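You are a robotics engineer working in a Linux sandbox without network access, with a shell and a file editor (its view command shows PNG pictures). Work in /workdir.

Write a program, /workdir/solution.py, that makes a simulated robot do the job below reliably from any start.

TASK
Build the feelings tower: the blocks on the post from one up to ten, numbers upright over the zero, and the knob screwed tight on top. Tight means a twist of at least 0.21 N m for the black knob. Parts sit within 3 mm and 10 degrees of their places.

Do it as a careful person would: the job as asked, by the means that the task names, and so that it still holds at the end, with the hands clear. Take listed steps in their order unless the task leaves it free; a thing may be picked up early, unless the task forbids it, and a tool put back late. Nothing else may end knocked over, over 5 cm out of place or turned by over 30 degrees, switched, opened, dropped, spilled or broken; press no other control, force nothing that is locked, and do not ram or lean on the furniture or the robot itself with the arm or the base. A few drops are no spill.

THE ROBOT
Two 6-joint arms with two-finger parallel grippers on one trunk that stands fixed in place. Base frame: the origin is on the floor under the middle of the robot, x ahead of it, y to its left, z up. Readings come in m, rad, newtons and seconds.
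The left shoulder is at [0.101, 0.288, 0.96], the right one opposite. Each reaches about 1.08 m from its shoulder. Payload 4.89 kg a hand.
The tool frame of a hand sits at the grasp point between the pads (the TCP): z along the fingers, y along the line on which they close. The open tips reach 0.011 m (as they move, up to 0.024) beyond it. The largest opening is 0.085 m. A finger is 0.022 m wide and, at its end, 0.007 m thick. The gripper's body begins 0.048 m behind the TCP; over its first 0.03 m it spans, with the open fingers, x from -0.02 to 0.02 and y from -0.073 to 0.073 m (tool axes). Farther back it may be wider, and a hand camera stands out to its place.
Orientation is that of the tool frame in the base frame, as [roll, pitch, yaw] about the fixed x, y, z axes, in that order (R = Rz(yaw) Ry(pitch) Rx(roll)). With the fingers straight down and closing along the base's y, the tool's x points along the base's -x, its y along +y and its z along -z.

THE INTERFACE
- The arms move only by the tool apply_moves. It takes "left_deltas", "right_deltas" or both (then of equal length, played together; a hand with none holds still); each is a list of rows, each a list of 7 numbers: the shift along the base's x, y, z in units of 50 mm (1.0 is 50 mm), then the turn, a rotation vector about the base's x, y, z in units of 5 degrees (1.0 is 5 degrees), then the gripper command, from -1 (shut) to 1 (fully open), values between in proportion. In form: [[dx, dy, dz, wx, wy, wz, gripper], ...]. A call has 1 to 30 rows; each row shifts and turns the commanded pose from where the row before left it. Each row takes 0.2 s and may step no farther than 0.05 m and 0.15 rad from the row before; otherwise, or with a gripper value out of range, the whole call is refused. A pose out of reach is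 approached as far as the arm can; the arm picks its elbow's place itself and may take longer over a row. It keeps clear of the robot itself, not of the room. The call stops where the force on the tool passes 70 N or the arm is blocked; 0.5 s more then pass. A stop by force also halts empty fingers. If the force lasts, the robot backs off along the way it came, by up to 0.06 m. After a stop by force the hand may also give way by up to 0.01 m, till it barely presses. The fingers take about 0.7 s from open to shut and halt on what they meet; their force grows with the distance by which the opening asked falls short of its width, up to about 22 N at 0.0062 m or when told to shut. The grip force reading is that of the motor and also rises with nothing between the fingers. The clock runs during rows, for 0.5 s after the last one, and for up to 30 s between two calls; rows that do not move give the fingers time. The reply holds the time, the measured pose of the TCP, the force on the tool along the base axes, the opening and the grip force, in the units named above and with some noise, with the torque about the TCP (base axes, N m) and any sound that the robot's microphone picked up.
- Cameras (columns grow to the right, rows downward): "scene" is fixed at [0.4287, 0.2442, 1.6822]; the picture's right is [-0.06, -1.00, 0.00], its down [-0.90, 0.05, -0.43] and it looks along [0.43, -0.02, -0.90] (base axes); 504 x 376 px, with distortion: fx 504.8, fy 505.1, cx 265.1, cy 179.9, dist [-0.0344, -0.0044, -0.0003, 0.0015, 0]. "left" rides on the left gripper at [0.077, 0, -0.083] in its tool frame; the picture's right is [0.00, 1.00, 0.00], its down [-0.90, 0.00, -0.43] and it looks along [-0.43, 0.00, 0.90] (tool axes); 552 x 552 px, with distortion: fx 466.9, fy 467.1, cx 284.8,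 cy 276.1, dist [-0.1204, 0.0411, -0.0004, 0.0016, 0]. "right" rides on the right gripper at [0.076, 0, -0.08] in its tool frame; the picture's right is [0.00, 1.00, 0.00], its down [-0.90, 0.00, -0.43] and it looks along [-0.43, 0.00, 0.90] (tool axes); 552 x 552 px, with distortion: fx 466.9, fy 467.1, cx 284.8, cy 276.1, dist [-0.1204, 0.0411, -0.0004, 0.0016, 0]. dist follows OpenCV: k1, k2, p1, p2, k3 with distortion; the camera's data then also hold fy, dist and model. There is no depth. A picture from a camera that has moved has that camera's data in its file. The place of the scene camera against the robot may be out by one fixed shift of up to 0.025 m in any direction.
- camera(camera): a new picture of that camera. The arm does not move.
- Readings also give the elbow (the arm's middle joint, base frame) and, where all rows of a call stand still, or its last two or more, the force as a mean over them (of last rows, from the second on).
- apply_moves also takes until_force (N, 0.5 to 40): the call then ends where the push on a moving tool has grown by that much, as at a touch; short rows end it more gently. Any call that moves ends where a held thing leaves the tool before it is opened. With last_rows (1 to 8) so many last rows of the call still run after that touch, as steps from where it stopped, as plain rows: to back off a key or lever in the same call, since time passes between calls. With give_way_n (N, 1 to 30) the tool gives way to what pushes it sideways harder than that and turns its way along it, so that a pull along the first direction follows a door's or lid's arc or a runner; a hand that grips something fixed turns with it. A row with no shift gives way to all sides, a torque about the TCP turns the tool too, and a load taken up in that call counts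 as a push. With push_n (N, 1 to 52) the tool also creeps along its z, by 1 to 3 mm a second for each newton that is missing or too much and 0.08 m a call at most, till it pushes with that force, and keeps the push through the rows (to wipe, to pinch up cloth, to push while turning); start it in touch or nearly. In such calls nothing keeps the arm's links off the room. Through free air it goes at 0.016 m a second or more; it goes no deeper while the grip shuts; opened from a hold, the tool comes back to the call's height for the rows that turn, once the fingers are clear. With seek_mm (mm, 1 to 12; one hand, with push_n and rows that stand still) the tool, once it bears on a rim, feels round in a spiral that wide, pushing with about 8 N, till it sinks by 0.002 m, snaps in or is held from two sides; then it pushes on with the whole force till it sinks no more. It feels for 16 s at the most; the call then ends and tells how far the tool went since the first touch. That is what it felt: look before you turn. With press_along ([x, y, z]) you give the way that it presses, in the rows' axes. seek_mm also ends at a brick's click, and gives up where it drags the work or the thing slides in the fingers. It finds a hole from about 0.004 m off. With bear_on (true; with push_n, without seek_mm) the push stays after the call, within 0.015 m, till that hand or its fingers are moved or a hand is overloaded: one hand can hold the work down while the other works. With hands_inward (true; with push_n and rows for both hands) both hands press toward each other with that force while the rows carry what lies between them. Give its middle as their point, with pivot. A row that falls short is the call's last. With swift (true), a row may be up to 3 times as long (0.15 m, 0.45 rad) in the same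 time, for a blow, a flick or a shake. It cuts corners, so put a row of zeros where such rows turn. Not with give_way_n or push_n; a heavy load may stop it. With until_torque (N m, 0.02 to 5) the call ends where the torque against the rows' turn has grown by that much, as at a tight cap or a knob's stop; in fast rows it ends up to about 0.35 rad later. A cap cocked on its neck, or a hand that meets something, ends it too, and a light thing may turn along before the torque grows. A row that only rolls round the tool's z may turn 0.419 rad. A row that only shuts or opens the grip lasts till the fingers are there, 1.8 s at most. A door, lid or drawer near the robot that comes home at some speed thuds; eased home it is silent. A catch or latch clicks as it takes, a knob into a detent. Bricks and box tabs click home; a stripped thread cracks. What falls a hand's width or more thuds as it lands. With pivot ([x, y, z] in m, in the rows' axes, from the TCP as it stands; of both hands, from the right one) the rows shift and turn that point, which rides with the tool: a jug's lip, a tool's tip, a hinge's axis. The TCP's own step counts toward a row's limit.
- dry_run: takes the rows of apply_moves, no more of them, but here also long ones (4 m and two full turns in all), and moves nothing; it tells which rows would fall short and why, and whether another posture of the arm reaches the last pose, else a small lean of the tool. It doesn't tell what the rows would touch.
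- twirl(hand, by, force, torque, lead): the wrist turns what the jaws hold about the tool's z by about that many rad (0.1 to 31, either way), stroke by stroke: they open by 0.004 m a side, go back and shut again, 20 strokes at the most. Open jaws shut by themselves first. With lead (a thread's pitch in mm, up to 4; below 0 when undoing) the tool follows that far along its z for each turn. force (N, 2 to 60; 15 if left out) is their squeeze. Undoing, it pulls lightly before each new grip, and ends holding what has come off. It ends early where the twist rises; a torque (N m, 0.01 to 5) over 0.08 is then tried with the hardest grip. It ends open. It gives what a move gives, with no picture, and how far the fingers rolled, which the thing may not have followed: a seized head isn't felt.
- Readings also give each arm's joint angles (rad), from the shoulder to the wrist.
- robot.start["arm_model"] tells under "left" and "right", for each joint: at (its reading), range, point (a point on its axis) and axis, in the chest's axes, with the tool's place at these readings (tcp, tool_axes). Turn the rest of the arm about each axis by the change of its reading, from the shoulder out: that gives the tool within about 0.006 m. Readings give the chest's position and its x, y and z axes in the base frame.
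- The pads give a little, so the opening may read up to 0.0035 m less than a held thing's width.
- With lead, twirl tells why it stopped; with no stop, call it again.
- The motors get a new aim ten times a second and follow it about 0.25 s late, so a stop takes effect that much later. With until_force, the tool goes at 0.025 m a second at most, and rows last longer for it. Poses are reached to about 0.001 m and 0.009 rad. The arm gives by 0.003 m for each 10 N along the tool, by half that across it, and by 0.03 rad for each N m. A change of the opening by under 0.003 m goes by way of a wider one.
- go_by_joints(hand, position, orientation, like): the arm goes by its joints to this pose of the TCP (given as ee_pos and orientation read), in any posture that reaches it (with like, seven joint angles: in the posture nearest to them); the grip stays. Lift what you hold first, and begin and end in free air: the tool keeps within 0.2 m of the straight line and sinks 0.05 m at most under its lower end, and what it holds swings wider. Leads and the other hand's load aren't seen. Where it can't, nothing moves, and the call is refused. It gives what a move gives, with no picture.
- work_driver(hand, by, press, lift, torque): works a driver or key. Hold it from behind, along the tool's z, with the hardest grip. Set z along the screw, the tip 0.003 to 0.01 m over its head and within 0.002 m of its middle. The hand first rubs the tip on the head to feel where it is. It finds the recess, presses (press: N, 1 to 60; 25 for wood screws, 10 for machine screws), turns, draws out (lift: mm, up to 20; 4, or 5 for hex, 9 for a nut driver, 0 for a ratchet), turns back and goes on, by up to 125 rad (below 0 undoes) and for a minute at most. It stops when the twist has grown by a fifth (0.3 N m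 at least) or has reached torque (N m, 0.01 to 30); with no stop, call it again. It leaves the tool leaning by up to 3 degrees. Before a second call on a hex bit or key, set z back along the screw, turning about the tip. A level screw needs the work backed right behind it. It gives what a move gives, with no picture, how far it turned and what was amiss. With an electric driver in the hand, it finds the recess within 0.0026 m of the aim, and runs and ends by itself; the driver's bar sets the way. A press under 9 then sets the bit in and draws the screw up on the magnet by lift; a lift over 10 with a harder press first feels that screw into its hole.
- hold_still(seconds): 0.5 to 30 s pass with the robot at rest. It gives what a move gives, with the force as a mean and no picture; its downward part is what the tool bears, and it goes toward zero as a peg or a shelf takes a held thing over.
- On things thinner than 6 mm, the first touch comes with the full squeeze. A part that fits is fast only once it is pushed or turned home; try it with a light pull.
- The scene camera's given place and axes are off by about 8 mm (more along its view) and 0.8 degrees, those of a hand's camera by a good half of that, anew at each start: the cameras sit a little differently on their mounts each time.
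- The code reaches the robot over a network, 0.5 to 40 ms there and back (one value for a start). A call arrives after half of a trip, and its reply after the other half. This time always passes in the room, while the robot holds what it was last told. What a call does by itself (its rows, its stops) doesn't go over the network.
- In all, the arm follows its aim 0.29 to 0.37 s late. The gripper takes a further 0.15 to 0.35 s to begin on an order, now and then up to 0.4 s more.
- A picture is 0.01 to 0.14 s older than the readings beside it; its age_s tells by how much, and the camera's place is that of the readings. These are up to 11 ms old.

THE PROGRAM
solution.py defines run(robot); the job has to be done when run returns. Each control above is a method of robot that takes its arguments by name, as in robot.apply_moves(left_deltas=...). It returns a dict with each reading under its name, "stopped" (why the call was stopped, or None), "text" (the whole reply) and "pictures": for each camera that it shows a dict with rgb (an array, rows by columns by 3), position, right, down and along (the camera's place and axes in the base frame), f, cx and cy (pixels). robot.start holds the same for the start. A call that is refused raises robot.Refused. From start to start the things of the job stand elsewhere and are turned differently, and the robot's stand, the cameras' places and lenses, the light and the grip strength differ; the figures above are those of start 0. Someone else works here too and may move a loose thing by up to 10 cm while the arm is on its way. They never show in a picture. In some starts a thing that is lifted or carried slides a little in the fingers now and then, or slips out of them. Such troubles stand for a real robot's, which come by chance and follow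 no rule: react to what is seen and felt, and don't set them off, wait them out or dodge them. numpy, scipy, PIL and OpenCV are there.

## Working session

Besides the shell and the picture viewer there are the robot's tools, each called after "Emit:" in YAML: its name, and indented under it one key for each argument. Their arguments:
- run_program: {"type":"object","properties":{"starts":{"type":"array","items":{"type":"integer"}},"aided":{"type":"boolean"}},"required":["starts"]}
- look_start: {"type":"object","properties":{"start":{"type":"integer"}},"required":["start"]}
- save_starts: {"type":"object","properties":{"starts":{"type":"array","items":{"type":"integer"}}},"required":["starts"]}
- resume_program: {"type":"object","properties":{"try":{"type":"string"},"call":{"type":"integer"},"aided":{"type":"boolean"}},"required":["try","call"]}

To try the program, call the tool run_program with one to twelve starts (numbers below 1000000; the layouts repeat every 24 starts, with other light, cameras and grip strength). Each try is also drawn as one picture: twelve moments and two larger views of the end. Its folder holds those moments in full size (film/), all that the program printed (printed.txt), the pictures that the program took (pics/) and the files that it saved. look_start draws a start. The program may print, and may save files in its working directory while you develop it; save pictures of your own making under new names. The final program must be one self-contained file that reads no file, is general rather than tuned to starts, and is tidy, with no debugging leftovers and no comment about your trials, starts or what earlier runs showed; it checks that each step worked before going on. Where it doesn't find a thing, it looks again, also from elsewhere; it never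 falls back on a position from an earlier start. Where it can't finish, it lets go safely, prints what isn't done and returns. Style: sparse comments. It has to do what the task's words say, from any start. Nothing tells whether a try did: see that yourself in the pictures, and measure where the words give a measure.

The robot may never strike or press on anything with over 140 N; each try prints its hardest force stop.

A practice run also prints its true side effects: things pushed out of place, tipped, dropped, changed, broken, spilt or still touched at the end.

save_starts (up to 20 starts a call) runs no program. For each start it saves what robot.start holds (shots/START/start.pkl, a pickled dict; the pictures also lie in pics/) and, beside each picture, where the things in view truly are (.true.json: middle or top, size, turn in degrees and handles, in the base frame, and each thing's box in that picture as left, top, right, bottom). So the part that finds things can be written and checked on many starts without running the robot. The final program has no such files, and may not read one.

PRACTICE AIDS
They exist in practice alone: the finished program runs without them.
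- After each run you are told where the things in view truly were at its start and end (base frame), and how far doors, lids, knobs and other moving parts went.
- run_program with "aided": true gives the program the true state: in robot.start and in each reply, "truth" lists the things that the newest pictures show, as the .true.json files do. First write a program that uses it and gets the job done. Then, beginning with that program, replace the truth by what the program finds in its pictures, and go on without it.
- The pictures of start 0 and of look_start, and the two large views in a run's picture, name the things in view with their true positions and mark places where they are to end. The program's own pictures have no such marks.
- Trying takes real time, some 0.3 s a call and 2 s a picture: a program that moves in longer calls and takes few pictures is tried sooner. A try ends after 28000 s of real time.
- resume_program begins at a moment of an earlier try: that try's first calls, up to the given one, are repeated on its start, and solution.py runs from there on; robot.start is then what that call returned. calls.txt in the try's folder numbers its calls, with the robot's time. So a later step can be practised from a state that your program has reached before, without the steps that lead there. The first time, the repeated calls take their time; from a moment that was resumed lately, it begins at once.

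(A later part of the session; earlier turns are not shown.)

```bash
cd /workdir; cat src/c_plan.py
```

```text
# ---------------------------------------------------------------- planning
# A pose is (x, y, z, azimuth, tilt, lean): the fingers tilt from straight down toward the
# azimuth, and without lean they close along a level line.

UPPER_ARM, FOREARM, WRIST_SIDE, WRIST_LINK, HAND_LENGTH = 0.425, 0.392, 0.134, 0.100, 0.242
STRETCH_LIMIT, ROLL_LIMIT = 0.812, 163 * DEG
CAMERA_PLACE, CAMERA_ALONG = np.array([0.077, 0, -0.083]), np.array([-0.43, 0, 0.9])
METRIC = np.array([1, 1, 1, 0.12, 0.25, 0.25])
MOUNTING_TILTS = np.array([38, 35, 43]) * DEG
OTHER_TILTS = np.array([0, 8, -8, 16, -16, 24, -24, 31, -31, 40, -40, 50, -50]) * DEG
WIDEST, FINGER_ROOM, LOOK_HEIGHT = 0.085, 0.016, 0.06


def tool_axes(poses):
    angles = np.asarray(poses)[..., 3:]
    (cos, level, even), (sin, tilt, lean) = np.moveaxis([np.cos(angles), np.sin(angles)], -1, 1)
    x = np.stack([-cos * level, -sin * level, -tilt], -1)
    y = np.stack([-sin, cos, 0 * cos], -1)
    z = np.stack([cos * tilt, sin * tilt, -level], -1)
    even, lean = even[..., None], lean[..., None]
    return np.stack([x, even * y + lean * z, even * z - lean * y], -1)


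def aimed(azimuth, tilt):
    return tool_axes([0, 0, 0, azimuth, tilt, 0])


def shifted(poses, shift):
    return poses + np.r_[shift, 0, 0, 0]


def raised(poses, height):
    return shifted(poses, height * UP)


def withdrawn(pose):
    return shifted(pose, -0.075 * tool_axes(pose)[:, 2])


def stood_back(pose):
    return shifted(pose, -(0.09 if pose[4] > 0.2 else 0.03) * heading(pose[3]))


def between(start, end, step):
    count = int(np.linalg.norm((end - start) * METRIC) / step) + 2
    return start + np.linspace(0, 1, count)[:, None] * (end - start)


def tip_reach(opening):
    """How far the fingertips stand beyond the TCP."""
    return np.sqrt(0.0572 ** 2 - (opening / 2 - 0.0049) ** 2) - 0.0325


def hand_balls(opening):
    """The gripper and its camera as rows of (x, y, z, radius) in tool axes."""
    tip, pad = tip_reach(opening), opening / 2
    knuckle = min(0.045 + 0.32 * pad, 0.055)
    half = [(x, pad + 0.004, tip - 0.004, 0.0045) for x in (-0.007, 0.007)]
    half += [(x, pad + 0.006, tip - back, 0.0075) for x in (-0.005, 0.005) for back in (0.014, 0.026)]
    half += [(0, pad + 0.007, tip - 0.04, 0.011), (0, pad + 0.017, tip - 0.05, 0.015),
             (0, (pad + 0.017 + knuckle) / 2, tip / 2 - 0.064, 0.016), (0, knuckle, -0.078, 0.016),
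             (0, 0.022, -0.07, 0.024), (0.079, 0.006, -0.092, 0.013), (0.085, 0.006, -0.104, 0.013),
             (-0.05, 0.008, -0.092, 0.009)]
    middle = [(0, 0, -0.07, 0.024), (0.055, 0, -0.105, 0.018), (-0.036, 0, -0.1, 0.023)]
    middle += [(0, 0, z, 0.041) for z in (-0.11, -0.135, -0.16, -0.19)]
    return np.vstack([half, np.array(half) * [1, -1, 1, 1], middle])


class Arm:
    def __init__(self, start, hand):
        self.side = 1 if hand == "left" else -1
        self.swell = 0.0
        self.base = (np.array(start["chest position"])
                     + np.array(start["arm_model"][hand]["point"][0]) @ np.array(start["chest axes"]))

    def bearing(self, points):
        """The azimuth of the arm's plane when its wrist is at these points."""
        x, y = points[..., 0] - self.base[0], points[..., 1] - self.base[1]
        return np.arctan2(y, x) + self.side * np.arcsin(WRIST_SIDE / np.maximum(np.hypot(x, y), 0.2))

    def unwound(self, poses):
        """The poses with their azimuths within the wrist's range."""
        poses = np.array(poses, float)
        bearing = self.bearing(poses[..., :3] - HAND_LENGTH * tool_axes(poses)[..., 2])
        poses[..., 3] = bearing + wrap(poses[..., 3] - bearing)
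        return poses

    def pose_of(self, position, axes):
        azimuth, tilt = np.arctan2(-axes[1, 0], -axes[0, 0]), np.arcsin(-axes[2, 0])
        level = aimed(azimuth, tilt)
        return self.unwound([*position, azimuth, tilt, np.arctan2(*axes[:, 1] @ level[:, :0:-1])])

    def balls(self, poses, hand):
        """Centres and radii of balls that cover hand and arm, and which poses are in reach."""
        axes = tool_axes(poses)
        along = axes[..., 2]
        wrist = poses[:, :3] - HAND_LENGTH * along
        bearing = self.bearing(wrist)
        ahead = np.stack([np.cos(bearing), np.sin(bearing), 0 * bearing], 1)
        left = np.cross(UP, ahead)
        link = np.cross(along, left)
        link /= np.linalg.norm(link, axis=1, keepdims=True)
        knee, out = wrist - WRIST_LINK * link, self.side * left
        end = knee + WRIST_SIDE * out
        far, high = ((end - self.base) * ahead).sum(1), end[:, 2] - self.base[2]
        stretch = np.hypot(far, high)
        bend = (UPPER_ARM ** 2 + stretch ** 2 - FOREARM ** 2) / (2 * UPPER_ARM * stretch)
        slope = np.arctan2(high, far) + np.arccos(np.clip(bend, -1, 1))
        elbow = self.base + UPPER_ARM * (np.cos(slope)[:, None] * ahead + np.sin(slope)[:, None] * UP)
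        caps = [wrist - 0.02 * along, knee - 0.02 * link, end + 0.02 * out]
        joints = [wrist + 0.01 * along, *(knee + k * link for k in (0.005, 0.035, 0.065)),
                  *(end - k * out for k in (0.106, 0.076, 0.046))]
        forearm = [end + k * (elbow - end) - 0.007 * out for k in (0, 0.1, 0.2, 0.3, 0.4, 0.52, 0.66, 0.82, 1)]
        centres = np.hstack([poses[:, None, :3] + hand[:, :3] @ axes.transpose(0, 2, 1),
                             np.stack(caps + joints + forearm, 1)])
        radii = np.r_[hand[:, 3], np.repeat([0.049, 0.043, 0.061], [len(caps), len(joints), len(forearm)]) + self.swell]
        reached = ((stretch < STRETCH_LIMIT) & (far > 0.2) & (along[:, 2] < -0.4)
                   & (np.abs(poses[:, 3] - bearing) < ROLL_LIMIT))
        return centres, radii, reached


class Hold:
    """Where a part sits in the hand."""

    def __init__(self, part, position, axes):
        self.part = part.at((part.centre - position) @ axes, axes.T @ part.axes)
        self.width = 2 * (np.abs(self.part.axes[1]) @ part.half if part.is_block else KNOB_RADIUS)
        self.opening = min(self.width + FINGER_ROOM, WIDEST)

    def placed(self, pose):
        axes = tool_axes(pose)
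        return self.part.at(pose[:3] + axes @ self.part.centre, axes @ self.part.axes)

    def balls(self):
        grid = np.array(list(itertools.product((-1, 0, 1), (-1, 0, 1), (0,))))
        return np.c_[self.part.to_base(grid * (self.part.half - 0.007)), np.full(9, 0.009)]

    def pose_for(self, face, centre, azimuth):
        """The pose that puts the part's centre there, with that face (own axes) on top."""
        up = self.part.axes @ face
        tilt = np.arctan2(-up[0], -up[2])
        return np.r_[centre - aimed(azimuth, tilt) @ self.part.centre, azimuth, tilt, 0]


class Scene:
    """What is known of the table."""

    def __init__(self):
        self.table = 0.73
        self.loose = {}
        self.stacked = 0
        self.unseen = []
        self.stand = self.speaker = self.sheet = self.wall = None

    def seat(self, name):
        """The part at its place in the tower."""
        height = STUD_TOP if name == "knob" else BASE_TOP + BLOCK_HEIGHT * (name - 0.5)
        return Part(name).at([*self.stand.centre[:2], self.table + height], self.stand.axes)

    def post(self):
        centre = [*self.stand.centre[:2], self.table + (BASE_TOP + STUD_TOP) / 2]
        return Box(centre, self.stand.axes, (POST_WIDTH, POST_WIDTH, STUD_TOP - BASE_TOP))

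    def tower(self):
        return [self.post(), *map(self.seat, range(1, self.stacked + 1))] if self.stand else []

    def things(self):
        """Everything that can hide a part."""
        return [box for box in (*self.loose.values(), self.stand, self.speaker, *self.tower()) if box]

    def obstacles(self, without=None):
        """Pairs of a box and the distance to keep from it."""
        def upright(x, y, height):
            return Box([np.mean(x), np.mean(y), self.table], np.eye(3), (np.ptp(x), np.ptp(y), 2 * height))

        pairs = [(part, 0.003) for name, part in self.loose.items() if name != without]
        pairs += [(box, 0.0 if i else 0.004) for i, box in enumerate(self.tower())]
        pairs += [(self.stand, 0.001), (self.sheet, 0.006), *((box, 0.0) for box in self.unseen)]
        if self.wall:
            door_handle = Box([0.425, self.wall, 1.01], np.eye(3), (0.19, 0.084, 0.15))
            pairs += [(upright((-1, 2), (self.wall + 0.005, 2), 2), 0.012), (door_handle, 0.008)]
        if self.speaker:
            # The sound desk: speaker, decks and speaker in a row, their card behind, the plugs in front.
            x, y, _ = self.speaker.centre
            pairs += [(self.speaker, 0.005), (upright((x - 0.035, x + 0.055), (-1, y - 0.05), 0.08), 0.01),
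                      (upright((x - 0.035, x + 0.055), (-1, y - 0.4), SPEAKER_SIZE[2]), 0.005),
                      (leaning_card([x + 0.133, y - 0.3, self.table], 0), 0.006),
                      (upright((x - 0.186, x - 0.1), (-1, y + 0.017), 0.016), 0.003),
                      (upright((x - 0.22, x), (-1, y - 0.058), 0.016), 0.003)]
        return [pair for pair in pairs if pair[0]]

    def grid(self, xs, right, left, step):
        """Points of the table from right of the speaker's middle to left short of the wall."""
        ys = np.arange(self.speaker.centre[1] + right, self.wall - left, step)
        return np.array(list(itertools.product(np.arange(*xs, step), ys, [self.table + 0.01])))


class Planner:
    """Plans for one arm in the scene as it is now, leaving out the part that is being handled."""

    def __init__(self, scene, arm, without=None, other_arm=None):
        self.scene, self.arm, self.other_arm = scene, arm, other_arm
        boxes, self.margins = zip(*scene.obstacles(without))
        self.halves = np.array([box.half for box in boxes])
        self.turns = np.hstack([box.axes for box in boxes])
        self.middles = np.array([box.centre @ box.axes for box in boxes])
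        self.random = np.random.default_rng(0)

    def distance(self, points):
        """From each point to the nearest obstacle, less its margin."""
        over = np.abs((points @ self.turns).reshape(points.shape[:-1] + (-1, 3)) - self.middles) - self.halves
        outside = np.maximum(over, 0)
        apart = np.sqrt((outside * outside).sum(-1)) + np.minimum(over.max(-1), 0)
        return (apart - self.margins).min(-1)

    def room(self, poses, opening, hold=None, floor=-0.012):
        """The clearance to spare at each pose, below zero where it cannot be taken."""
        hand = hand_balls(opening)
        if hold:
            hand = np.vstack([hand, hold.balls()])
        centres, radii, reached = self.arm.balls(np.atleast_2d(poses), hand)
        room = np.full(len(reached), -1.0)
        for i in np.array_split(np.flatnonzero(reached), 1 + len(reached) // 100) if reached.any() else ():
            height = centres[i, :, 2] - self.scene.table
            apart = np.minimum(self.distance(centres[i]), height - np.where(radii > 0.01, max(floor, 0.004), floor))
            if self.other_arm:
                to_arm = cdist(centres[i].reshape(-1, 3), self.other_arm[0]) - self.other_arm[1] - 0.015
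                apart = np.minimum(apart, to_arm.min(1).reshape(apart.shape))
            room[i] = (apart - radii).min(1)
        return room

    def column_room(self, poses, opening, height=LOOK_HEIGHT):
        """The clearance on the way down to each pose from that height above it."""
        columns = np.concatenate([raised(poses, h) for h in np.linspace(0, height, 4)])
        return self.room(columns, opening).reshape(4, -1).min(0)

    def route(self, start, goal, opening, hold=None):
        """Corners of a short free path, or None."""
        ends = np.array([start, goal])
        tight = self.room(ends, opening, hold, 0.012) - 0.001
        if tight[1] < -0.5:
            return None
        tight = tight.clip(min=-0.02)

        def free(poses):
            apart = np.linalg.norm((poses[:, None] - ends) * METRIC, axis=2)
            wanted = np.maximum((tight + slope * apart).min(1), np.minimum(0.3 * apart.min(1) - 0.02, 0))
            wanted = wanted.clip(max=0.025 if slope > 0.1 else 0.012)
            return (self.room(poses, opening, hold, 0.012) > wanted) | (apart[:, 0] < 0.015)

        for slope, count in ((0.2, 80), (0.05, 200), (0.0, 400)):
            if free(between(start, goal, 0.012)).all():
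                return [goal]
            nodes = self._waypoints(start, goal, count)
            nodes = np.vstack([ends, nodes[free(nodes)]])
            apart = cdist(nodes * METRIC, nodes * METRIC)
            queue, paths = [(0.0, 0.0, 0, 0)], {}
            for _ in range(6 * count):
                if not queue:
                    break
                _, length, node, parent = heapq.heappop(queue)
                if node in paths or (node and not free(between(nodes[parent], nodes[node], 0.012)).all()):
                    continue
                paths[node] = paths[parent] + [nodes[node]] if node else []
                if node == 1:
                    return paths[node]
                for other in np.r_[1, np.argsort(apart[node] + 0.6 * apart[1])[:25]]:
                    so_far = length + apart[node, other] + 0.02
                    heapq.heappush(queue, (so_far + 1.3 * apart[other, 1], so_far, other, node))
        return None

    def _waypoints(self, start, goal, count):
        top = self.scene.table + STUD_TOP + 0.06
        near = [raised(shifted(end, -back * tool_axes(end)[:, 2]), lift) for end in (start, goal)
                for back in (0, 0.05, 0.1) for lift in (0.01, 0.06, max(top - end[2], 0.03))]
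        loose = start + self.random.uniform(size=(count, 6)) * (goal - start)
        loose += self.random.normal(size=(count, 6)) * [0.06, 0.06, 0, 0.4, 0.2, 0]
        loose[:, 2] = self.random.uniform(min(start[2], goal[2]), max(start[2], goal[2], top) + 0.05, count)
        return np.vstack([near, loose])

    def view(self, start, points, weights, opening, hold=None, earlier=()):
        """A free pose from which the camera sees most of the points, or None."""
        count = 500
        targets = points[self.random.choice(len(points), count, p=weights / weights.sum())]
        poses = np.zeros((count, 6))
        poses[:, 3] = self.arm.bearing(targets) + self.random.uniform(-150, 150, count) * DEG
        poses[:, 4] = self.random.uniform(-35, 30, count) * DEG
        axes = tool_axes(poses)
        ray = CAMERA_ALONG + self.random.uniform([-0.1, -0.25, 0], [0.3, 0.25, 0], (count, 3))
        sight = CAMERA_PLACE + ray * self.random.uniform(0.2, 0.4, (count, 1))
        poses[:, :3] = targets - np.einsum("nij,nj->ni", axes, sight)
        free = self.room(poses, opening, hold, 0.03) > 0.02
        tall = [box for box in (self.scene.speaker, self.scene.sheet, *self.scene.tower()) if box]
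        best = (0.0, None)
        for pose, turned in list(zip(poses[free], axes[free]))[:120]:
            eye = pose[:3] + turned @ CAMERA_PLACE
            local = (points - eye) @ turned
            depth = local @ CAMERA_ALONG
            down = local @ np.cross(CAMERA_ALONG, [0, 1, 0])
            seen = ((np.abs(local[:, 1]) < 0.46 * depth) & (down > -0.46 * depth)
                    & (down < (0.0 if hold else 0.15) * depth) & (depth < 0.45))
            for box in tall:
                seen[seen] = ~box.hides(eye, points[seen], 0.006)
            value = weights @ seen / weights.sum() * (1 - 0.4 * np.linalg.norm((pose - start) * METRIC))
            value *= min([1.0] + [0.3 + 6 * np.linalg.norm(eye - other) for other in earlier])
            best = max(best, (value, pose), key=lambda option: option[0])
        return best[1]

    def grasp(self, part, azimuth, tilt):
        """The pose with the fingertips at the part's centre, or deeper where the table allows."""
        axes = aimed(azimuth, tilt)
        depth = min((part.half[2] - 0.002 - 0.011 * abs(np.sin(tilt))) / np.cos(tilt), 0.008 if part.is_block else 0.0055)
        if part.axes[2, 2] < 0.9:
            depth = min(depth, 0.0)
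        reach = tip_reach(min(Hold(part, part.centre, axes).width, WIDEST))
        return self.arm.unwound([*part.centre + (depth - reach) * axes[:, 2], azimuth, tilt, 0])

    def azimuths(self, part):
        """The azimuths at which the fingers meet the part squarely."""
        if not part.is_block and abs(part.axes[2, 2]) > 0.9:
            return self.arm.bearing(part.centre) + np.arange(-150, 151, 15) * DEG
        level = [np.cross(UP, part.axes[:, 2])]
        if part.is_block:
            level = [axis for axis in part.axes.T if abs(axis[2]) < 0.4]
        return [np.arctan2(-sign * axis[0], sign * axis[1]) for axis in level for sign in (1, -1)]

    def grasps(self, part, tilts):
        """Free grasps of a lying part as (pose, hold), the easiest first."""
        found = []
        for azimuth in self.azimuths(part):
            poses = np.array([self.grasp(part, azimuth, tilt) for tilt in tilts])
            holds = [Hold(part, pose[:3], tool_axes(pose)) for pose in poses]
            ease = np.abs(poses[:, 3] - self.arm.bearing(part.centre)) + 3 * np.abs(poses[:, 4] - tilts[0])
            rooms = self.column_room(poses, holds[0].opening)
            if holds[0].width < WIDEST - 0.008:
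                found += [grasp for grasp in zip(rooms.clip(max=0.012) - 0.002 * ease, rooms, poses, holds)
                          if grasp[1] > 0]
        return [grasp[2:] for grasp in sorted(found, key=lambda grasp: -grasp[0])]

    def mounting(self, hold):
        """The poses that seat the held part in the tower and that hold it over the post, or None."""
        seat = self.scene.seat(hold.part.name)
        if abs(hold.part.axes[1, 2]) > 0.3:
            return None
        closing = seat.axes @ hold.part.axes[1]
        azimuth = np.arctan2(-closing[0], closing[1]) if seat.is_block else self.arm.bearing(seat.centre)
        pose = self.arm.unwound(hold.pose_for(UP, seat.centre, azimuth))
        if not (25 * DEG < pose[4] < 55 * DEG if seat.is_block else abs(pose[4]) < 3 * DEG):
            return None
        hover = raised(pose, self.scene.table + STUD_TOP + 0.008 + seat.half[2] - seat.centre[2])
        poses = [between(stood_back(hover), hover, 0.03)]
        if seat.is_block:
            poses += [between(pose, hover, 0.03), between(pose, withdrawn(pose), 0.03)]
        return (pose, hover) if self.room(np.vstack(poses), hold.opening).min() > -0.001 else None

    def direct_grasp(self, part):
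        """The best grasp with which the part can go straight into the tower, or None."""
        if part.axes[2, 2] < 0.9:
            return None
        grasps = self.grasps(part, MOUNTING_TILTS if part.is_block else [0.0])
        return next((grasp for grasp in grasps if self.mounting(grasp[1])), None)

    def best_grasp(self, part):
        """A grasp that leads to the tower, at once or by way of laying the part down anew."""
        direct = self.direct_grasp(part)
        if direct:
            return direct
        grasps = self.grasps(part, OTHER_TILTS)
        if part.axes[2, 2] > 0.9:
            grasps = grasps[:8]
        plan = grasps and self.laying([hold for _, hold in grasps], part.centre)
        return grasps[plan[0]] if plan else None

    def spots(self, part, near):
        """Places on the table where the part can lie in any turn, the nearest first."""
        spots = self.scene.grid((0.67, 0.92), 0.1, 0.09, 0.02)
        room = self.distance(spots) - np.linalg.norm(part.half)
        cost = np.linalg.norm(spots[:, :2] - near[:2], axis=1) - 2 * np.minimum(room, 0.035)
        chosen = []
        for i in np.argsort(cost):
            if room[i] > 0.008 and all(np.linalg.norm(spots[i] - other) > 0.045 for other in chosen):
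                chosen.append(spots[i])
        return chosen

    def laying(self, holds, near):
        """(Index of a hold, pose) that lays the part down a step nearer to the tower, or None.

        Best is face up and ready for a direct grasp; next, on its side with its face to the arm."""
        part, middle = holds[0].part, np.array([0.7, self.scene.stand.centre[1]])
        for aim, spots in (("ready", self.spots(part, near)[:16]), ("facing", self.spots(part, middle)[:8]),
                           ("any", self.spots(part, middle))):
            for spot, (index, hold) in itertools.product(spots, enumerate(holds)):
                for pose in self._laying_poses(hold, spot, aim):
                    laid = hold.placed(pose)
                    if (aim == "any" or aim == "ready" and self.direct_grasp(laid)
                            or aim == "facing" and laid.axes[:, 2] @ heading(self.arm.bearing(spot)) < -0.9):
                        return index, pose
        return None

    def _laying_poses(self, hold, spot, aim):
        across = hold.part.axes[1]
        side = np.cross(np.eye(3)[np.abs(across).argmax()] if hold.part.is_block else across, UP)
        sides = [sign * side / np.linalg.norm(side) for sign in (1, -1)] if abs(across[2]) < 0.3 else []
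        if aim == "any" and not sides:
            sides = [sign * axis for axis in np.eye(3)[:2] for sign in (1, -1)]
        upright = -(hold.part.axes @ UP)[2] > np.cos(54 * DEG)
        faces = {"ready": [UP], "facing": [] if upright else sides, "any": [UP, *sides, -UP]}[aim]
        for face in faces:
            up = hold.part.axes @ face
            if abs(up[1]) < 0.3 and -up[2] > np.cos(54 * DEG):
                centre = np.r_[spot[:2], self.scene.table + (hold.part.shape @ face).max()]
                offsets = sorted(np.arange(-160, 161, 20) * DEG, key=abs)
                poses = self.arm.unwound([hold.pose_for(face, centre, self.arm.bearing(spot) + k) for k in offsets])
                yield from poses[self.column_room(poses, hold.opening) > 0.004]

    def dragging(self, part):
        """(Pose, opening, shift) with which a fingertip draws a part to where it can be grasped, or None."""
        shifts = [length * heading(angle) for length in (0.04, 0.06, 0.08, 0.1) for angle in np.arange(0, 360, 15) * DEG]
        options = []
        for shift in shifts:
            moved = part.at(part.centre + shift)
            swept = np.array([part.to_base(part.shape * [1, 1, 0]) + k * shift for k in (0.1, 0.4, 0.7, 1)])
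            if moved.centre[0] > 0.66 and self.distance(swept).min() > min(self.distance(swept[0]).min(), 0.004) - 0.001:
                turned = [moved.at(moved.centre, yawed(a * DEG) @ part.axes) for a in (-15, 0, 15)]
                ways = [len(self.grasps(other, OTHER_TILTS)) for other in turned]
                options += [(min(*ways, 3) + 0.1 * min(sum(ways), 12) - 15 * np.linalg.norm(shift), shift)] * any(ways)
        options.sort(key=lambda option: -option[0])
        best = (-0.003, None)
        for share, (_, shift) in itertools.product((1, 0.5, 0.25), options[:3]):
            for opening in (0.0, WIDEST):
                room, pose = self._fingertip(part, share * shift, opening)
                best = max(best, (room, (pose, opening, share * shift)), key=lambda option: option[0])
            if best[0] > 0.003:
                break
        return best[1]

    def _fingertip(self, part, shift, opening):
        """The roomiest pose with the lowest corner of a fingertip near the middle of the part's top."""
        limits = np.array([160 * DEG, 62 * DEG, 50 * DEG, 0.007, 0.007])
        tries = self.random.uniform(-1, 1, (1500, 5))
        corners = np.array([(x, y, tip_reach(opening)) for x in (-0.009, 0.009)
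                            for y in (-opening / 2 - 0.004, opening / 2 + 0.004)])
        for spread in (0.15, 0.1, 0.07, 0.04, 0.02, 0):
            values = tries * limits
            poses = np.c_[values[:, 3:], np.zeros(len(tries)), values[:, :3]]
            poses[:, 3] += self.arm.bearing(part.centre)
            tips = corners @ tool_axes(poses).transpose(0, 2, 1)
            poses[:, :3] += part.centre + (part.rise() - 0.002) * UP - tips[np.arange(len(tips)), tips[..., 2].argmin(1)]
            room = self.room(poses, opening)
            order = np.argsort(-room)[:150]
            for move in (0.025 * UP, shift / 2, shift, shift + 0.025 * UP):
                room[order] = np.minimum(room[order], self.room(shifted(poses[order], move), opening))
            value = room.clip(max=0.01) - 0.001 * np.abs(tries[:, 1:]).sum(1)
            order = order[np.argsort(-value[order])[:20]]
            near = tries[order].repeat(15, 0) + self.random.normal(0, spread, (300, 5)) * [0.4, 1, 1, 3, 3]
            tries = np.vstack([tries[order], near.clip(-1, 1)])
        return room[order[0]], poses[order[0]]
```

```bash
cd /workdir; cat src/d_hand.py; cat src/e_job.py
```

```text
# ---------------------------------------------------------------- moving

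class Hand:
    """One arm of the robot. Every move starts from the measured pose, so errors do not add up."""

    def __init__(self, robot, name):
        self.robot, self.name = robot, name
        self.arm = Arm(robot.start, name)
        self.reply = robot.start
        self.opening = WIDEST
        self.hold = None
        self.leant = False

    def read(self, key):
        return np.array(self.reply[f"{self.name}_{key}"])

    @property
    def pose(self):
        return self.arm.pose_of(self.read("ee_pos"), Rotation.from_euler("xyz", self.read("orientation")).as_matrix())

    @property
    def width(self):
        return float(self.read("grip_width"))

    def balls(self):
        centres, radii, _ = self.arm.balls(self.pose[None], hand_balls(self.width))
        return centres[0, radii > 0.01], radii[radii > 0.01]

    def fingers(self):
        pose, axes = self.pose, tool_axes(self.pose)
        return [Box(pose[:3] + axes @ [0, side * (self.width / 2 + 0.016), tip_reach(self.width) - 0.048],
                    axes, (0.03, 0.032, 0.1)) for side in (-1, 1)]

    def fingertips(self):
        pose, axes = self.pose, tool_axes(self.pose)
        return [Box(pose[:3] + axes @ [0, side * (self.width / 2 + 0.004), tip_reach(self.width)], axes, [0.008] * 3)
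                for side in (-1, 1)]

    def row(self, start=None, end=None):
        grip = np.clip(2 * self.opening / WIDEST - 1, -1, 1)
        if start is None:
            return [0.0] * 6 + [float(grip)]
        twist = turn_of(tool_axes(end) @ tool_axes(start).T)
        return np.r_[(end - start)[:3] / 0.05, twist / (5 * DEG), grip].tolist()

    def play(self, rows, **options):
        """Runs the rows; tells whether they ran to their end."""
        for first in range(0, len(rows), 30):
            self.reply = self.robot.apply_moves(**{f"{self.name}_deltas": rows[first:first + 30]}, **options)
            self.leant |= "leant on" in self.reply["text"]
            if self.hold and self.width < self.hold.width - 0.008:
                raise Slipped(self.hold.part)
            if self.reply["stopped"]:
                return False
        return True

    def move(self, *corners, step=0.04, **options):
        rows, here, self.leant = [], self.pose, False
        for corner in corners:
            change = corner - here
            count = int(max(np.linalg.norm(change[:3]) / step, np.abs(change[3:]).sum() / 0.135)) + 1
            path = here + np.linspace(0, 1, count + 1)[:, None] * change
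            rows += [self.row(*pair) for pair in zip(path, path[1:])] + [self.row()]
            here = corner
        return self.play(rows, **options)

    def feel(self, goal, force):
        """Moves slowly till the goal or a touch; tells whether it touched."""
        return not self.move(goal, step=0.01, until_force=force)

    def settle(self, goal, tolerance=0.0006):
        for _ in range(3):
            if np.linalg.norm((goal - self.pose) * [1, 1, 0.5, 0.04, 0.04, 0.04]) > tolerance:
                self.move(goal)

    def grip(self, opening):
        self.opening = opening
        self.play([self.row()])

    def force(self):
        self.play([self.row()] * 3)
        return self.read("mean force")


# ---------------------------------------------------------------- the job

BLOCKS = range(1, 11)
RIGHT_REST = np.array([0.48, -0.33, 1.1, 0, 0, 0])
SURVEY = np.array([(0.70, 0.35, 1.08, 0, 0, 0), (0.80, 0.34, 1.03, 90, 0, 0), (0.80, 0.03, 1.03, 90, 0, 0),
                   (0.74, 0.00, 1.07, 0, 0, 0), (0.68, 0.17, 1.00, 0, 25, 0),
                   (0.80, 0.20, 1.03, -90, 10, 0)]) * [1, 1, 1, DEG, DEG, DEG]
THREAD_LEAD_MM, TIGHT_TORQUE = 1.25, 0.34


class Job:
    def __init__(self, robot):
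        self.robot = robot
        self.hand, self.helper = Hand(robot, "left"), Hand(robot, "right")
        self.scene = Scene()
        self.mount, self.gain = np.zeros(6), np.ones(3)
        self.tracks = {}
        self.unmoved = set()
        self.doubted = set()
        self.pictures = {}
        self.last_seen = {}
        self.latest = None
        self.tight = False

    def planner(self, without=None):
        return Planner(self.scene, self.hand.arm, without, self.helper.balls())

    def travel(self, goal, opening=None):
        """Takes the left hand to the goal by a free path."""
        hand = self.hand
        if opening is not None:
            hand.opening = opening
        for _ in range(3):
            start = hand.pose
            path = self.planner().route(start, goal, hand.hold.width if hand.hold else hand.opening, hand.hold)
            if path is None:
                raise Retry("there is no free path")
            ended = hand.move(*path, step=0.03 if hand.hold else 0.04)
            if hand.leant:
                hand.arm.swell += 0.005
                self.back_off([start, *path])
            elif ended and np.linalg.norm(hand.pose[:3] - goal[:3]) < 0.01:
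                return
        raise Retry("the hand did not get there")

    def back_off(self, corners):
        """Goes back to the corner of the path that the hand passed last."""
        here = self.hand.pose
        off = [np.linalg.norm((between(*leg, 0.01) - here) * METRIC, axis=1).min() for leg in zip(corners, corners[1:])]
        self.hand.move(corners[np.argmin(off)])

    # ------------------------------------------------------------ looking

    def snap(self):
        hand = self.hand
        data = self.robot.camera(camera=hand.name)["pictures"][hand.name]
        held = [hand.hold.placed(hand.pose)] if hand.hold else []
        self.latest = Picture(data, self.mount, self.gain, hand.fingers() + held)
        return self.latest

    def look(self):
        """Takes a picture and notes which of the parts are no longer where they were."""
        picture = self.snap()
        for part in (*self.scene.loose.values(), self.scene.stand):
            sighting = Sighting(part, picture, 4, self.scene.things())
            if sighting.in_view > 0.7 and sighting.expected > 20 and len(sighting.points) < 0.25 * sighting.expected:
                self.doubted.add(part.name)
        for name in self.doubted - {"knob", "stand"}:
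            self.detect(name, [picture])
        return picture

    def known(self, name):
        return self.scene.stand if name == "stand" else self.scene.loose.get(name)

    def note(self, part, pictures):
        """Takes a part's new place into the scene."""
        if part.name == "stand":
            self.scene.stand = part
        else:
            self.scene.loose[part.name] = part
        self.last_seen[part.name] = part.centre
        self.pictures[part.name] = list(pictures)
        self.doubted.discard(part.name)

    def others(self, name):
        """What may hide the part."""
        tower = self.scene.tower() if name == "stand" and name in self.doubted else []
        return [box for box in self.scene.things()[:-len(tower) or None] if box is not self.known(name)]

    def on_table(self, part):
        scene, (x, y, _) = self.scene, part.centre
        fixed = [box for box in (scene.sheet, scene.speaker, None if part.name == "stand" else scene.stand) if box]
        return x > 0.58 and y < scene.wall and all(box.distance(part.centre) > 0.004 for box in fixed)

    def detect(self, name, pictures, any_side=False):
        """Looks for the part on the table in these pictures; notes and returns it if it is found."""
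        others, tried, best = self.others(name), [], (0.0, None)
        for picture in pictures:
            for part in guesses(name, picture, self.scene.table, any_side):
                if not self.on_table(part) or any(np.linalg.norm(part.centre - at) < 0.004 for at in tried):
                    continue
                share, sightings = fit(part, pictures, others=others)
                tried += [part.centre] * (share > 0.6)
                views = sum(sighting.in_view for sighting in sightings)
                if share > (0.58 if name == "knob" else 0.66) and views > (1.3 if name == "knob" else 0.55):
                    best = max(best, (share + 0.05 * min(views, 3), part), key=lambda option: option[0])
        if best[1]:
            self.note(best[1], pictures)
            self.unmoved.discard(name)
        return best[1]

    def survey(self):
        """Looks the table over, calibrates the hand's camera on the parts and finds the room."""
        scene = self.scene
        self.helper.move(RIGHT_REST)
        pictures = []
        for pose in SURVEY:
            self.hand.move(pose, pose)
            pictures.append(self.snap())
        self.gain = white_gain([picture.raw for picture in pictures])
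        for picture in pictures:
            picture.balance(self.gain)
        tracks = [track for track in (track_of(name, pictures, scene.table) for name in (*BLOCKS, "stand")) if track]
        if len(tracks) < 4:
            raise GiveUp("too few of the tower's parts are in sight")
        scene.table = calibrate(self.mount, scene.table, tracks)
        for picture in pictures:
            picture.maps.clear()
        scene.wall, scene.sheet = find_wall(pictures, scene.table), find_sheet(pictures, scene.table)
        scene.speaker = find_speaker(pictures, scene.table)
        for part, _ in tracks:
            self.note(part, pictures)
        for reach in (3, 2):
            for part, kept in tracks:
                sightings = [Sighting(part, picture, reach, scene.things()) for picture in pictures]
                kept[:] = [s for s in sightings if s.in_view > 0.3 and s.hits(part) > 0.5 * s.expected]
            scene.table = calibrate(self.mount, scene.table, tracks)
        self.tracks = {part.name: (part.at(part.centre), sightings) for part, sightings in tracks}
        self.unmoved = set(self.tracks) - {"stand"}
        for name in ("stand", *BLOCKS, "knob"):
            if not self.known(name) and not self.detect(name, pictures):
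                self.doubted.add(name)
        self.locate("stand")

    def recalibrate(self, name, picture):
        """Adds a close view of a block that still lies as in the survey to the calibration."""
        scene, (surveyed, sightings) = self.scene, self.tracks[name]
        part = surveyed.at(surveyed.centre)
        share, close = fit(part, [picture], reaches=(6, 3, 2), others=self.others(name))
        if share > 0.7 and part.offset(surveyed) < 0.0015:
            sightings += close
            rise = calibrate(self.mount, scene.table, list(self.tracks.values())) - scene.table
            scene.table += rise
            for part in (*scene.loose.values(), scene.stand):
                part.centre[2] += rise
        self.unmoved.discard(name)

    def view(self, points, weights, pictures):
        """Moves to a new view of the points and takes a picture; None if there is no such view."""
        hand = self.hand
        earlier = [picture.eye for picture in pictures]
        planner = self.planner()
        planner.random = np.random.default_rng(int(10 * hand.reply["time_s"]))
        pose = planner.view(hand.pose, points, weights, hand.hold.width if hand.hold else WIDEST, hand.hold, earlier)
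        if pose is None:
            return None
        self.travel(pose, None if hand.hold else WIDEST)
        return self.look()

    def view_part(self, part, pictures=()):
        return self.view(part.to_base(part.shape), np.ones(len(part.shape)), pictures)

    def search(self, name):
        """Looks from view to view, outward from where the part was last seen, till it is found."""
        scene = self.scene
        cells = scene.grid((0.6, 1.1), -0.15, 0.005, 0.025)
        cells = cells[(scene.sheet.distance(cells) > 0.01) & (scene.speaker.distance(cells) > 0.01)]
        apart = np.linalg.norm(cells[:, :2] - self.last_seen.get(name, cells.mean(0))[:2], axis=1)
        weights, pictures = np.exp(-apart / 0.08), []
        for attempt in range(15):
            picture = self.view(cells, weights, pictures) if attempt else self.look()
            if picture is None:
                break
            pictures.append(picture)
            weights[picture.shows(cells, scene.things(), 30)] *= 0.2
            if self.detect(name, pictures[-3:], any_side=True) or self.detect(name, pictures[-1:], any_side=True):
                return
        raise GiveUp(f"{Part(name)} is nowhere to be seen")

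    def locate(self, name):
        """The part as it lies, with the side that carries its print made sure of."""
        if name in self.doubted:
            self.search(name)
        for _ in range(4):
            part, pictures = self.known(name), self.pictures[name]
            if name == "knob" or not pictures or read_print(part, pictures, self.scene.things()) > 0.45:
                break
            picture = self.view_part(part, pictures)
            if picture and not self.confirm(name, picture):
                raise Retry(f"{part} is not where it was")
        return self.known(name)

    def confirm(self, name, picture):
        """Measures the part anew near its known place; tells whether it was there."""
        if name in self.unmoved:
            self.recalibrate(name, picture)
        old = self.known(name)
        for reaches in ((6, 3, 2), (16, 8, 4, 2)):
            part = old.at(old.centre)
            share, sightings = fit(part, [picture], reaches=reaches, others=self.others(name))
            if share > (0.4 if name == "knob" else 0.6) and sightings[0].in_view > 0.3:
                self.note(part, self.pictures[name][-6:] * (part.offset(old) < 0.002) + [picture])
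                return True
        self.doubted.add(name)
        return False

    def inspect(self):
        """Measures how the held part sits in the fingers; tells whether it was made out there."""
        hand = self.hand
        picture = self.look()
        pose, blockers, picture.blockers = hand.pose, picture.blockers, []
        axes, expected = tool_axes(pose), hand.hold.placed(pose)
        freedom = np.c_[FREE[:, :3], np.r_[0, 0, 0, axes[:, 1]]] if expected.is_block else FREE[:, :3]
        enough = 0.62 if expected.is_block else 0.4
        tries = [(0, (14, 7, 3, 3)), (0, (40, 20, 10, 5, 3)), (0.4, (30, 15, 7, 3)), (-0.4, (30, 15, 7, 3))]
        share, best = 0.0, expected
        for pitch, reaches in tries[:4 if expected.is_block else 2]:
            if share < enough:
                part = expected.at(expected.centre, turn(pitch * axes[:, 1]) @ expected.axes)
                share, best = max((share, best), (fit(part, [picture], freedom, reaches)[0], part),
                                  key=lambda option: option[0])
        seen = share > enough - 0.2
        if seen and best.is_block:
            turned = best.at(best.centre)
            best = turned if read_print(turned, [picture]) > 0.6 else best
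        if seen:
            hand.hold = Hold(best, pose[:3], axes)
        picture.blockers = blockers[:-1] + [hand.hold.placed(pose)]
        return seen

    def seated(self, name, picture):
        """Whether the picture shows the part at its place in the tower."""
        seat, part = self.scene.seat(name), self.scene.seat(name)
        share, sightings = fit(part, [picture], FREE[:, [2, 5] if part.is_block else [2]], (8, 4, 3))
        return share > 0.4 and sightings[0].in_view > 0.4 and abs(part.centre[2] - seat.centre[2]) < 0.003

    # ------------------------------------------------------------ handling

    def approach(self, name, pose, opening):
        """Brings the open fingers over the grasp and looks closely; returns the corrected grasp."""
        hand, part = self.hand, self.known(name)
        before = part.at(part.centre)
        self.travel(raised(pose, LOOK_HEIGHT), opening)
        picture = self.look()
        if self.known(name) is part and not self.confirm(name, picture):
            self.detect(name, [picture])
        if name in self.doubted:
            raise Retry(f"{part} is not where it was")
        part = self.locate(name)
        turned = turn_of(part.axes @ before.axes.T) if part.is_block else np.zeros(3)
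        if np.linalg.norm(part.centre - before.centre) > 0.004 or np.linalg.norm(turned) > 6 * DEG:
            raise Retry(f"{part} lies otherwise than thought")
        if np.linalg.norm(hand.pose[:3] - pose[:3]) > 1.2 * LOOK_HEIGHT:
            self.travel(raised(pose, LOOK_HEIGHT), opening)
        return self.planner(name).grasp(part, pose[3] + turned[2], pose[4])

    def descend(self, name, pose):
        """Lowers the open fingers round the part, or comes up again from what is in their way."""
        hand, scene, part = self.hand, self.scene, self.known(name)
        hand.move(raised(pose, 0.028))
        stopped = hand.leant or hand.feel(pose, 6) and hand.pose[2] > pose[2] + 0.004
        if hand.leant:
            hand.arm.swell += 0.005
        elif not stopped:
            return hand.settle(pose, 0.0012)
        tips = hand.fingertips()
        hand.move(raised(pose, LOOK_HEIGHT))
        doubted, self.doubted = self.doubted | {name}, self.doubted | set(scene.loose)
        self.look()
        self.doubted &= doubted
        if name not in self.doubted and np.linalg.norm(self.known(name).centre - part.centre) < 0.003:
            scene.unseen += tips
        raise Retry(f"the hand met something on its way down to {part}")

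    def pick(self, name):
        """Takes the part in a grasp that leads to the tower, or brings it nearer to one."""
        hand, part = self.hand, self.locate(name)
        grasp = self.planner(name).best_grasp(part)
        if grasp is None:
            return self.drag(part)
        width, opening = grasp[1].width, grasp[1].opening
        pose = self.approach(name, grasp[0], opening)
        self.descend(name, pose)
        hand.grip(0.0)
        if not -0.005 < hand.width - width < 0.004:
            hand.grip(opening)
            hand.move(raised(pose, LOOK_HEIGHT))
            self.doubted.add(name)
            raise Retry(f"the fingers did not close on {part}")
        self.scene.unseen.clear()
        hand.hold = Hold(self.scene.loose.pop(name), hand.pose[:3], tool_axes(hand.pose))
        hand.move(raised(pose, LOOK_HEIGHT), step=0.03)
        if not self.inspect() and part.is_block:
            hand.feel(pose, 4)
            self.note(self.let_go(lambda here: raised(here, LOOK_HEIGHT)), [])
            self.doubted.add(name)
            raise Retry(f"{part} is not seen in the fingers")

    def drag(self, part):
        """Draws a part out of a corner with one fingertip."""
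        hand = self.hand
        plan = self.planner(part.name).dragging(part)
        if plan is None:
            self.scene.unseen.clear()
            print(f"No way to get at {part} was found; looking again")
        else:
            pose, opening, shift = plan
            self.travel(raised(pose, 0.025), opening)
            hand.settle(raised(pose, 0.025))
            if hand.feel(raised(pose, -0.005), 3) or hand.pose[2] < pose[2]:
                hand.move(shifted(raised(hand.pose, -0.001), shift), step=0.006)
                self.note(part.at(part.centre + shift), [])
            hand.move(raised(hand.pose, 0.025))
        self.doubted.add(part.name)

    def let_go(self, then):
        """Opens the fingers and takes them away; returns the part as it was left."""
        hand = self.hand
        hold, hand.hold = hand.hold, None
        part = hold.placed(hand.pose)
        hand.grip(hold.opening)
        hand.move(then(hand.pose))
        return part

    def lay_down(self):
        hand = self.hand
        for _ in range(3):
            plan = self.planner().laying([hand.hold], self.last_seen[hand.hold.part.name])
            if plan is None:
                raise GiveUp(f"there is no place to lay {hand.hold.part} down")
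            pose = plan[1]
            self.travel(raised(pose, 0.03))
            hand.feel(raised(pose, -0.001), 4)
            if hand.pose[2] < pose[2] + 0.008:
                break
            hand.move(raised(pose, LOOK_HEIGHT))
            self.inspect()
        part = self.let_go(lambda here: raised(here, LOOK_HEIGHT))
        lowest = np.abs(part.axes[2]).argmax()
        up = part.axes[:, lowest] * np.sign(part.axes[2, lowest])
        part.axes = turn(np.cross(up, UP)) @ part.axes
        part.centre[2] = self.scene.table + part.rise()
        self.note(part, [])

    def line_up(self):
        """Brings the held part over the post; returns the pose that seats it, or None."""
        hand = self.hand
        poses = self.planner().mounting(hand.hold)
        if poses is None:
            return None
        self.travel(stood_back(poses[1]))
        self.inspect()
        if not self.confirm("stand", self.latest):
            raise Retry("the stand is not where it was")
        for _ in range(3):
            poses = self.planner().mounting(hand.hold)
            if poses is None:
                return None
            if np.linalg.norm(hand.pose[:3] - poses[1][:3]) < 0.004:
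                hand.settle(poses[1])
                return poses[0]
            hand.move(poses[1], step=0.03)
            self.inspect()
        return None

    def thread(self, name):
        """Carries the held block down the post to its seat and lets it go there."""
        hand, scene = self.hand, self.scene
        for _ in range(3):
            goal = self.line_up()
            if goal is None:
                return self.lay_down()
            over = hand.pose
            on_post = max(goal[2], over[2] - 0.034)
            hand.feel(np.r_[goal[:2], on_post - 0.001, goal[3:]], 7)
            if hand.pose[2] < on_post + 0.008:
                break
            hand.move(over)
        else:
            return self.lay_down()
        for attempt in range(6):
            if hand.pose[2] < goal[2] + 0.002:
                break
            if attempt:
                self.inspect()
                gap = hand.hold.placed(hand.pose).centre[2] - scene.seat(name).centre[2]
                goal[2] = hand.pose[2] - gap
                if gap < 0.002:
                    break
            goal[:2] = hand.pose[:2] + np.clip(0.0004 * hand.force()[:2], -0.002, 0.002)
            hand.feel(raised(goal, -0.001), 8 + 2 * attempt)
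        self.let_go(withdrawn)
        self.last_seen[name] = scene.stand.centre
        if not self.seated(name, self.look()):
            self.doubted.add(name)
            raise Retry(f"block {name} is not at its seat")
        scene.stacked = name

    def screw(self):
        """Sets the held knob on the stud and turns it tight while the right hand holds the stand."""
        hand = self.hand
        goal = self.line_up()
        if goal is None:
            return self.lay_down()
        hand.feel(goal, 3)
        hand.hold = None
        self.last_seen["knob"] = self.scene.stand.centre
        self.twirl(4 * np.pi)
        self.seated("knob", self.look())
        self.hold_stand()
        for _ in range(5):
            stop = self.twirl(5 * np.pi)
            self.seated("knob", self.look())
            if "torque asked for" in stop:
                self.tight = True
                break
        self.release_stand()
        hand.move(raised(hand.pose, 0.03))
        self.seated("knob", self.look())

    def twirl(self, angle):
        hand = self.hand
        hand.reply = self.robot.twirl(hand=hand.name, by=angle, force=15, torque=TIGHT_TORQUE, lead=THREAD_LEAD_MM)
        hand.opening = hand.width
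        return hand.reply["stopped"] or ""

    def helper_planner(self):
        return Planner(self.scene, self.helper.arm, None, self.hand.balls())

    def hold_stand(self):
        helper, stand, planner = self.helper, self.scene.stand, self.helper_planner()
        spots = stand.to_base(np.array([(x, y, stand.half[2]) for x in (-0.046, -0.023, 0, 0.023, 0.046)
                                        for y in (-0.033, 0, 0.033)]))
        poses = np.array([(*spot - aimed(azimuth, tilt) @ [0.011, 0, tip_reach(0)], azimuth, tilt, 0)
                          for spot in spots for tilt in np.array([35, 42, 50]) * DEG
                          for azimuth in helper.arm.bearing(spot) + np.arange(-40, 41, 10) * DEG])
        rooms = planner.column_room(raised(poses, 0.015), 0.0, 0.02) - 0.005 * poses[:, 4]
        pose = poses[rooms.argmax()]
        path = rooms.max() > -0.005 and planner.route(helper.pose, raised(pose, 0.02), 0.0)
        if not path:
            raise GiveUp("the right hand cannot reach the stand to hold it")
        helper.opening = 0.0
        helper.move(*path)
        helper.feel(raised(pose, -0.004), 4)
        helper.play([helper.row()] * 8, push_n=20, press_along=[0, 0, -1], bear_on=True)

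    def release_stand(self):
        helper = self.helper
        if np.linalg.norm(helper.pose[:3] - RIGHT_REST[:3]) > 0.05:
            helper.move(raised(helper.pose, 0.025))
            helper.move(*self.helper_planner().route(helper.pose, RIGHT_REST, 0.0) or [withdrawn(helper.pose)])

    def done(self, name):
        return self.tight if name == "knob" else self.scene.stacked >= name

    def add(self, name):
        """Puts one part into the tower, planning anew whenever something goes amiss."""
        hand = self.hand
        for _ in range(16):
            try:
                if "stand" in self.doubted:
                    self.locate("stand")
                if not hand.hold:
                    self.pick(name)
                if hand.hold:
                    self.screw() if name == "knob" else self.thread(name)
            except Slipped:
                print(f"{Part(name)} slipped from the fingers")
                self.last_seen[name] = hand.hold.placed(hand.pose).centre
                self.doubted.add(name)
                hand.hold = None
            except Retry as reason:
                print(f"Trying again: {reason}")
            if self.done(name):
                return
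        raise GiveUp(f"{Part(name)} could not be put on")

    def build(self):
        self.survey()
        for name in (*BLOCKS, "knob"):
            self.add(name)
        for _ in range(2):
            self.view_part(self.scene.seat("knob"), [self.latest])
            self.seated("knob", self.latest)


def run(robot):
    job = Job(robot)
    try:
        job.build()
        print("The tower is built and the knob is tight.")
    except (GiveUp, robot.Refused) as reason:
        print(f"Stopped: {reason}.")
```

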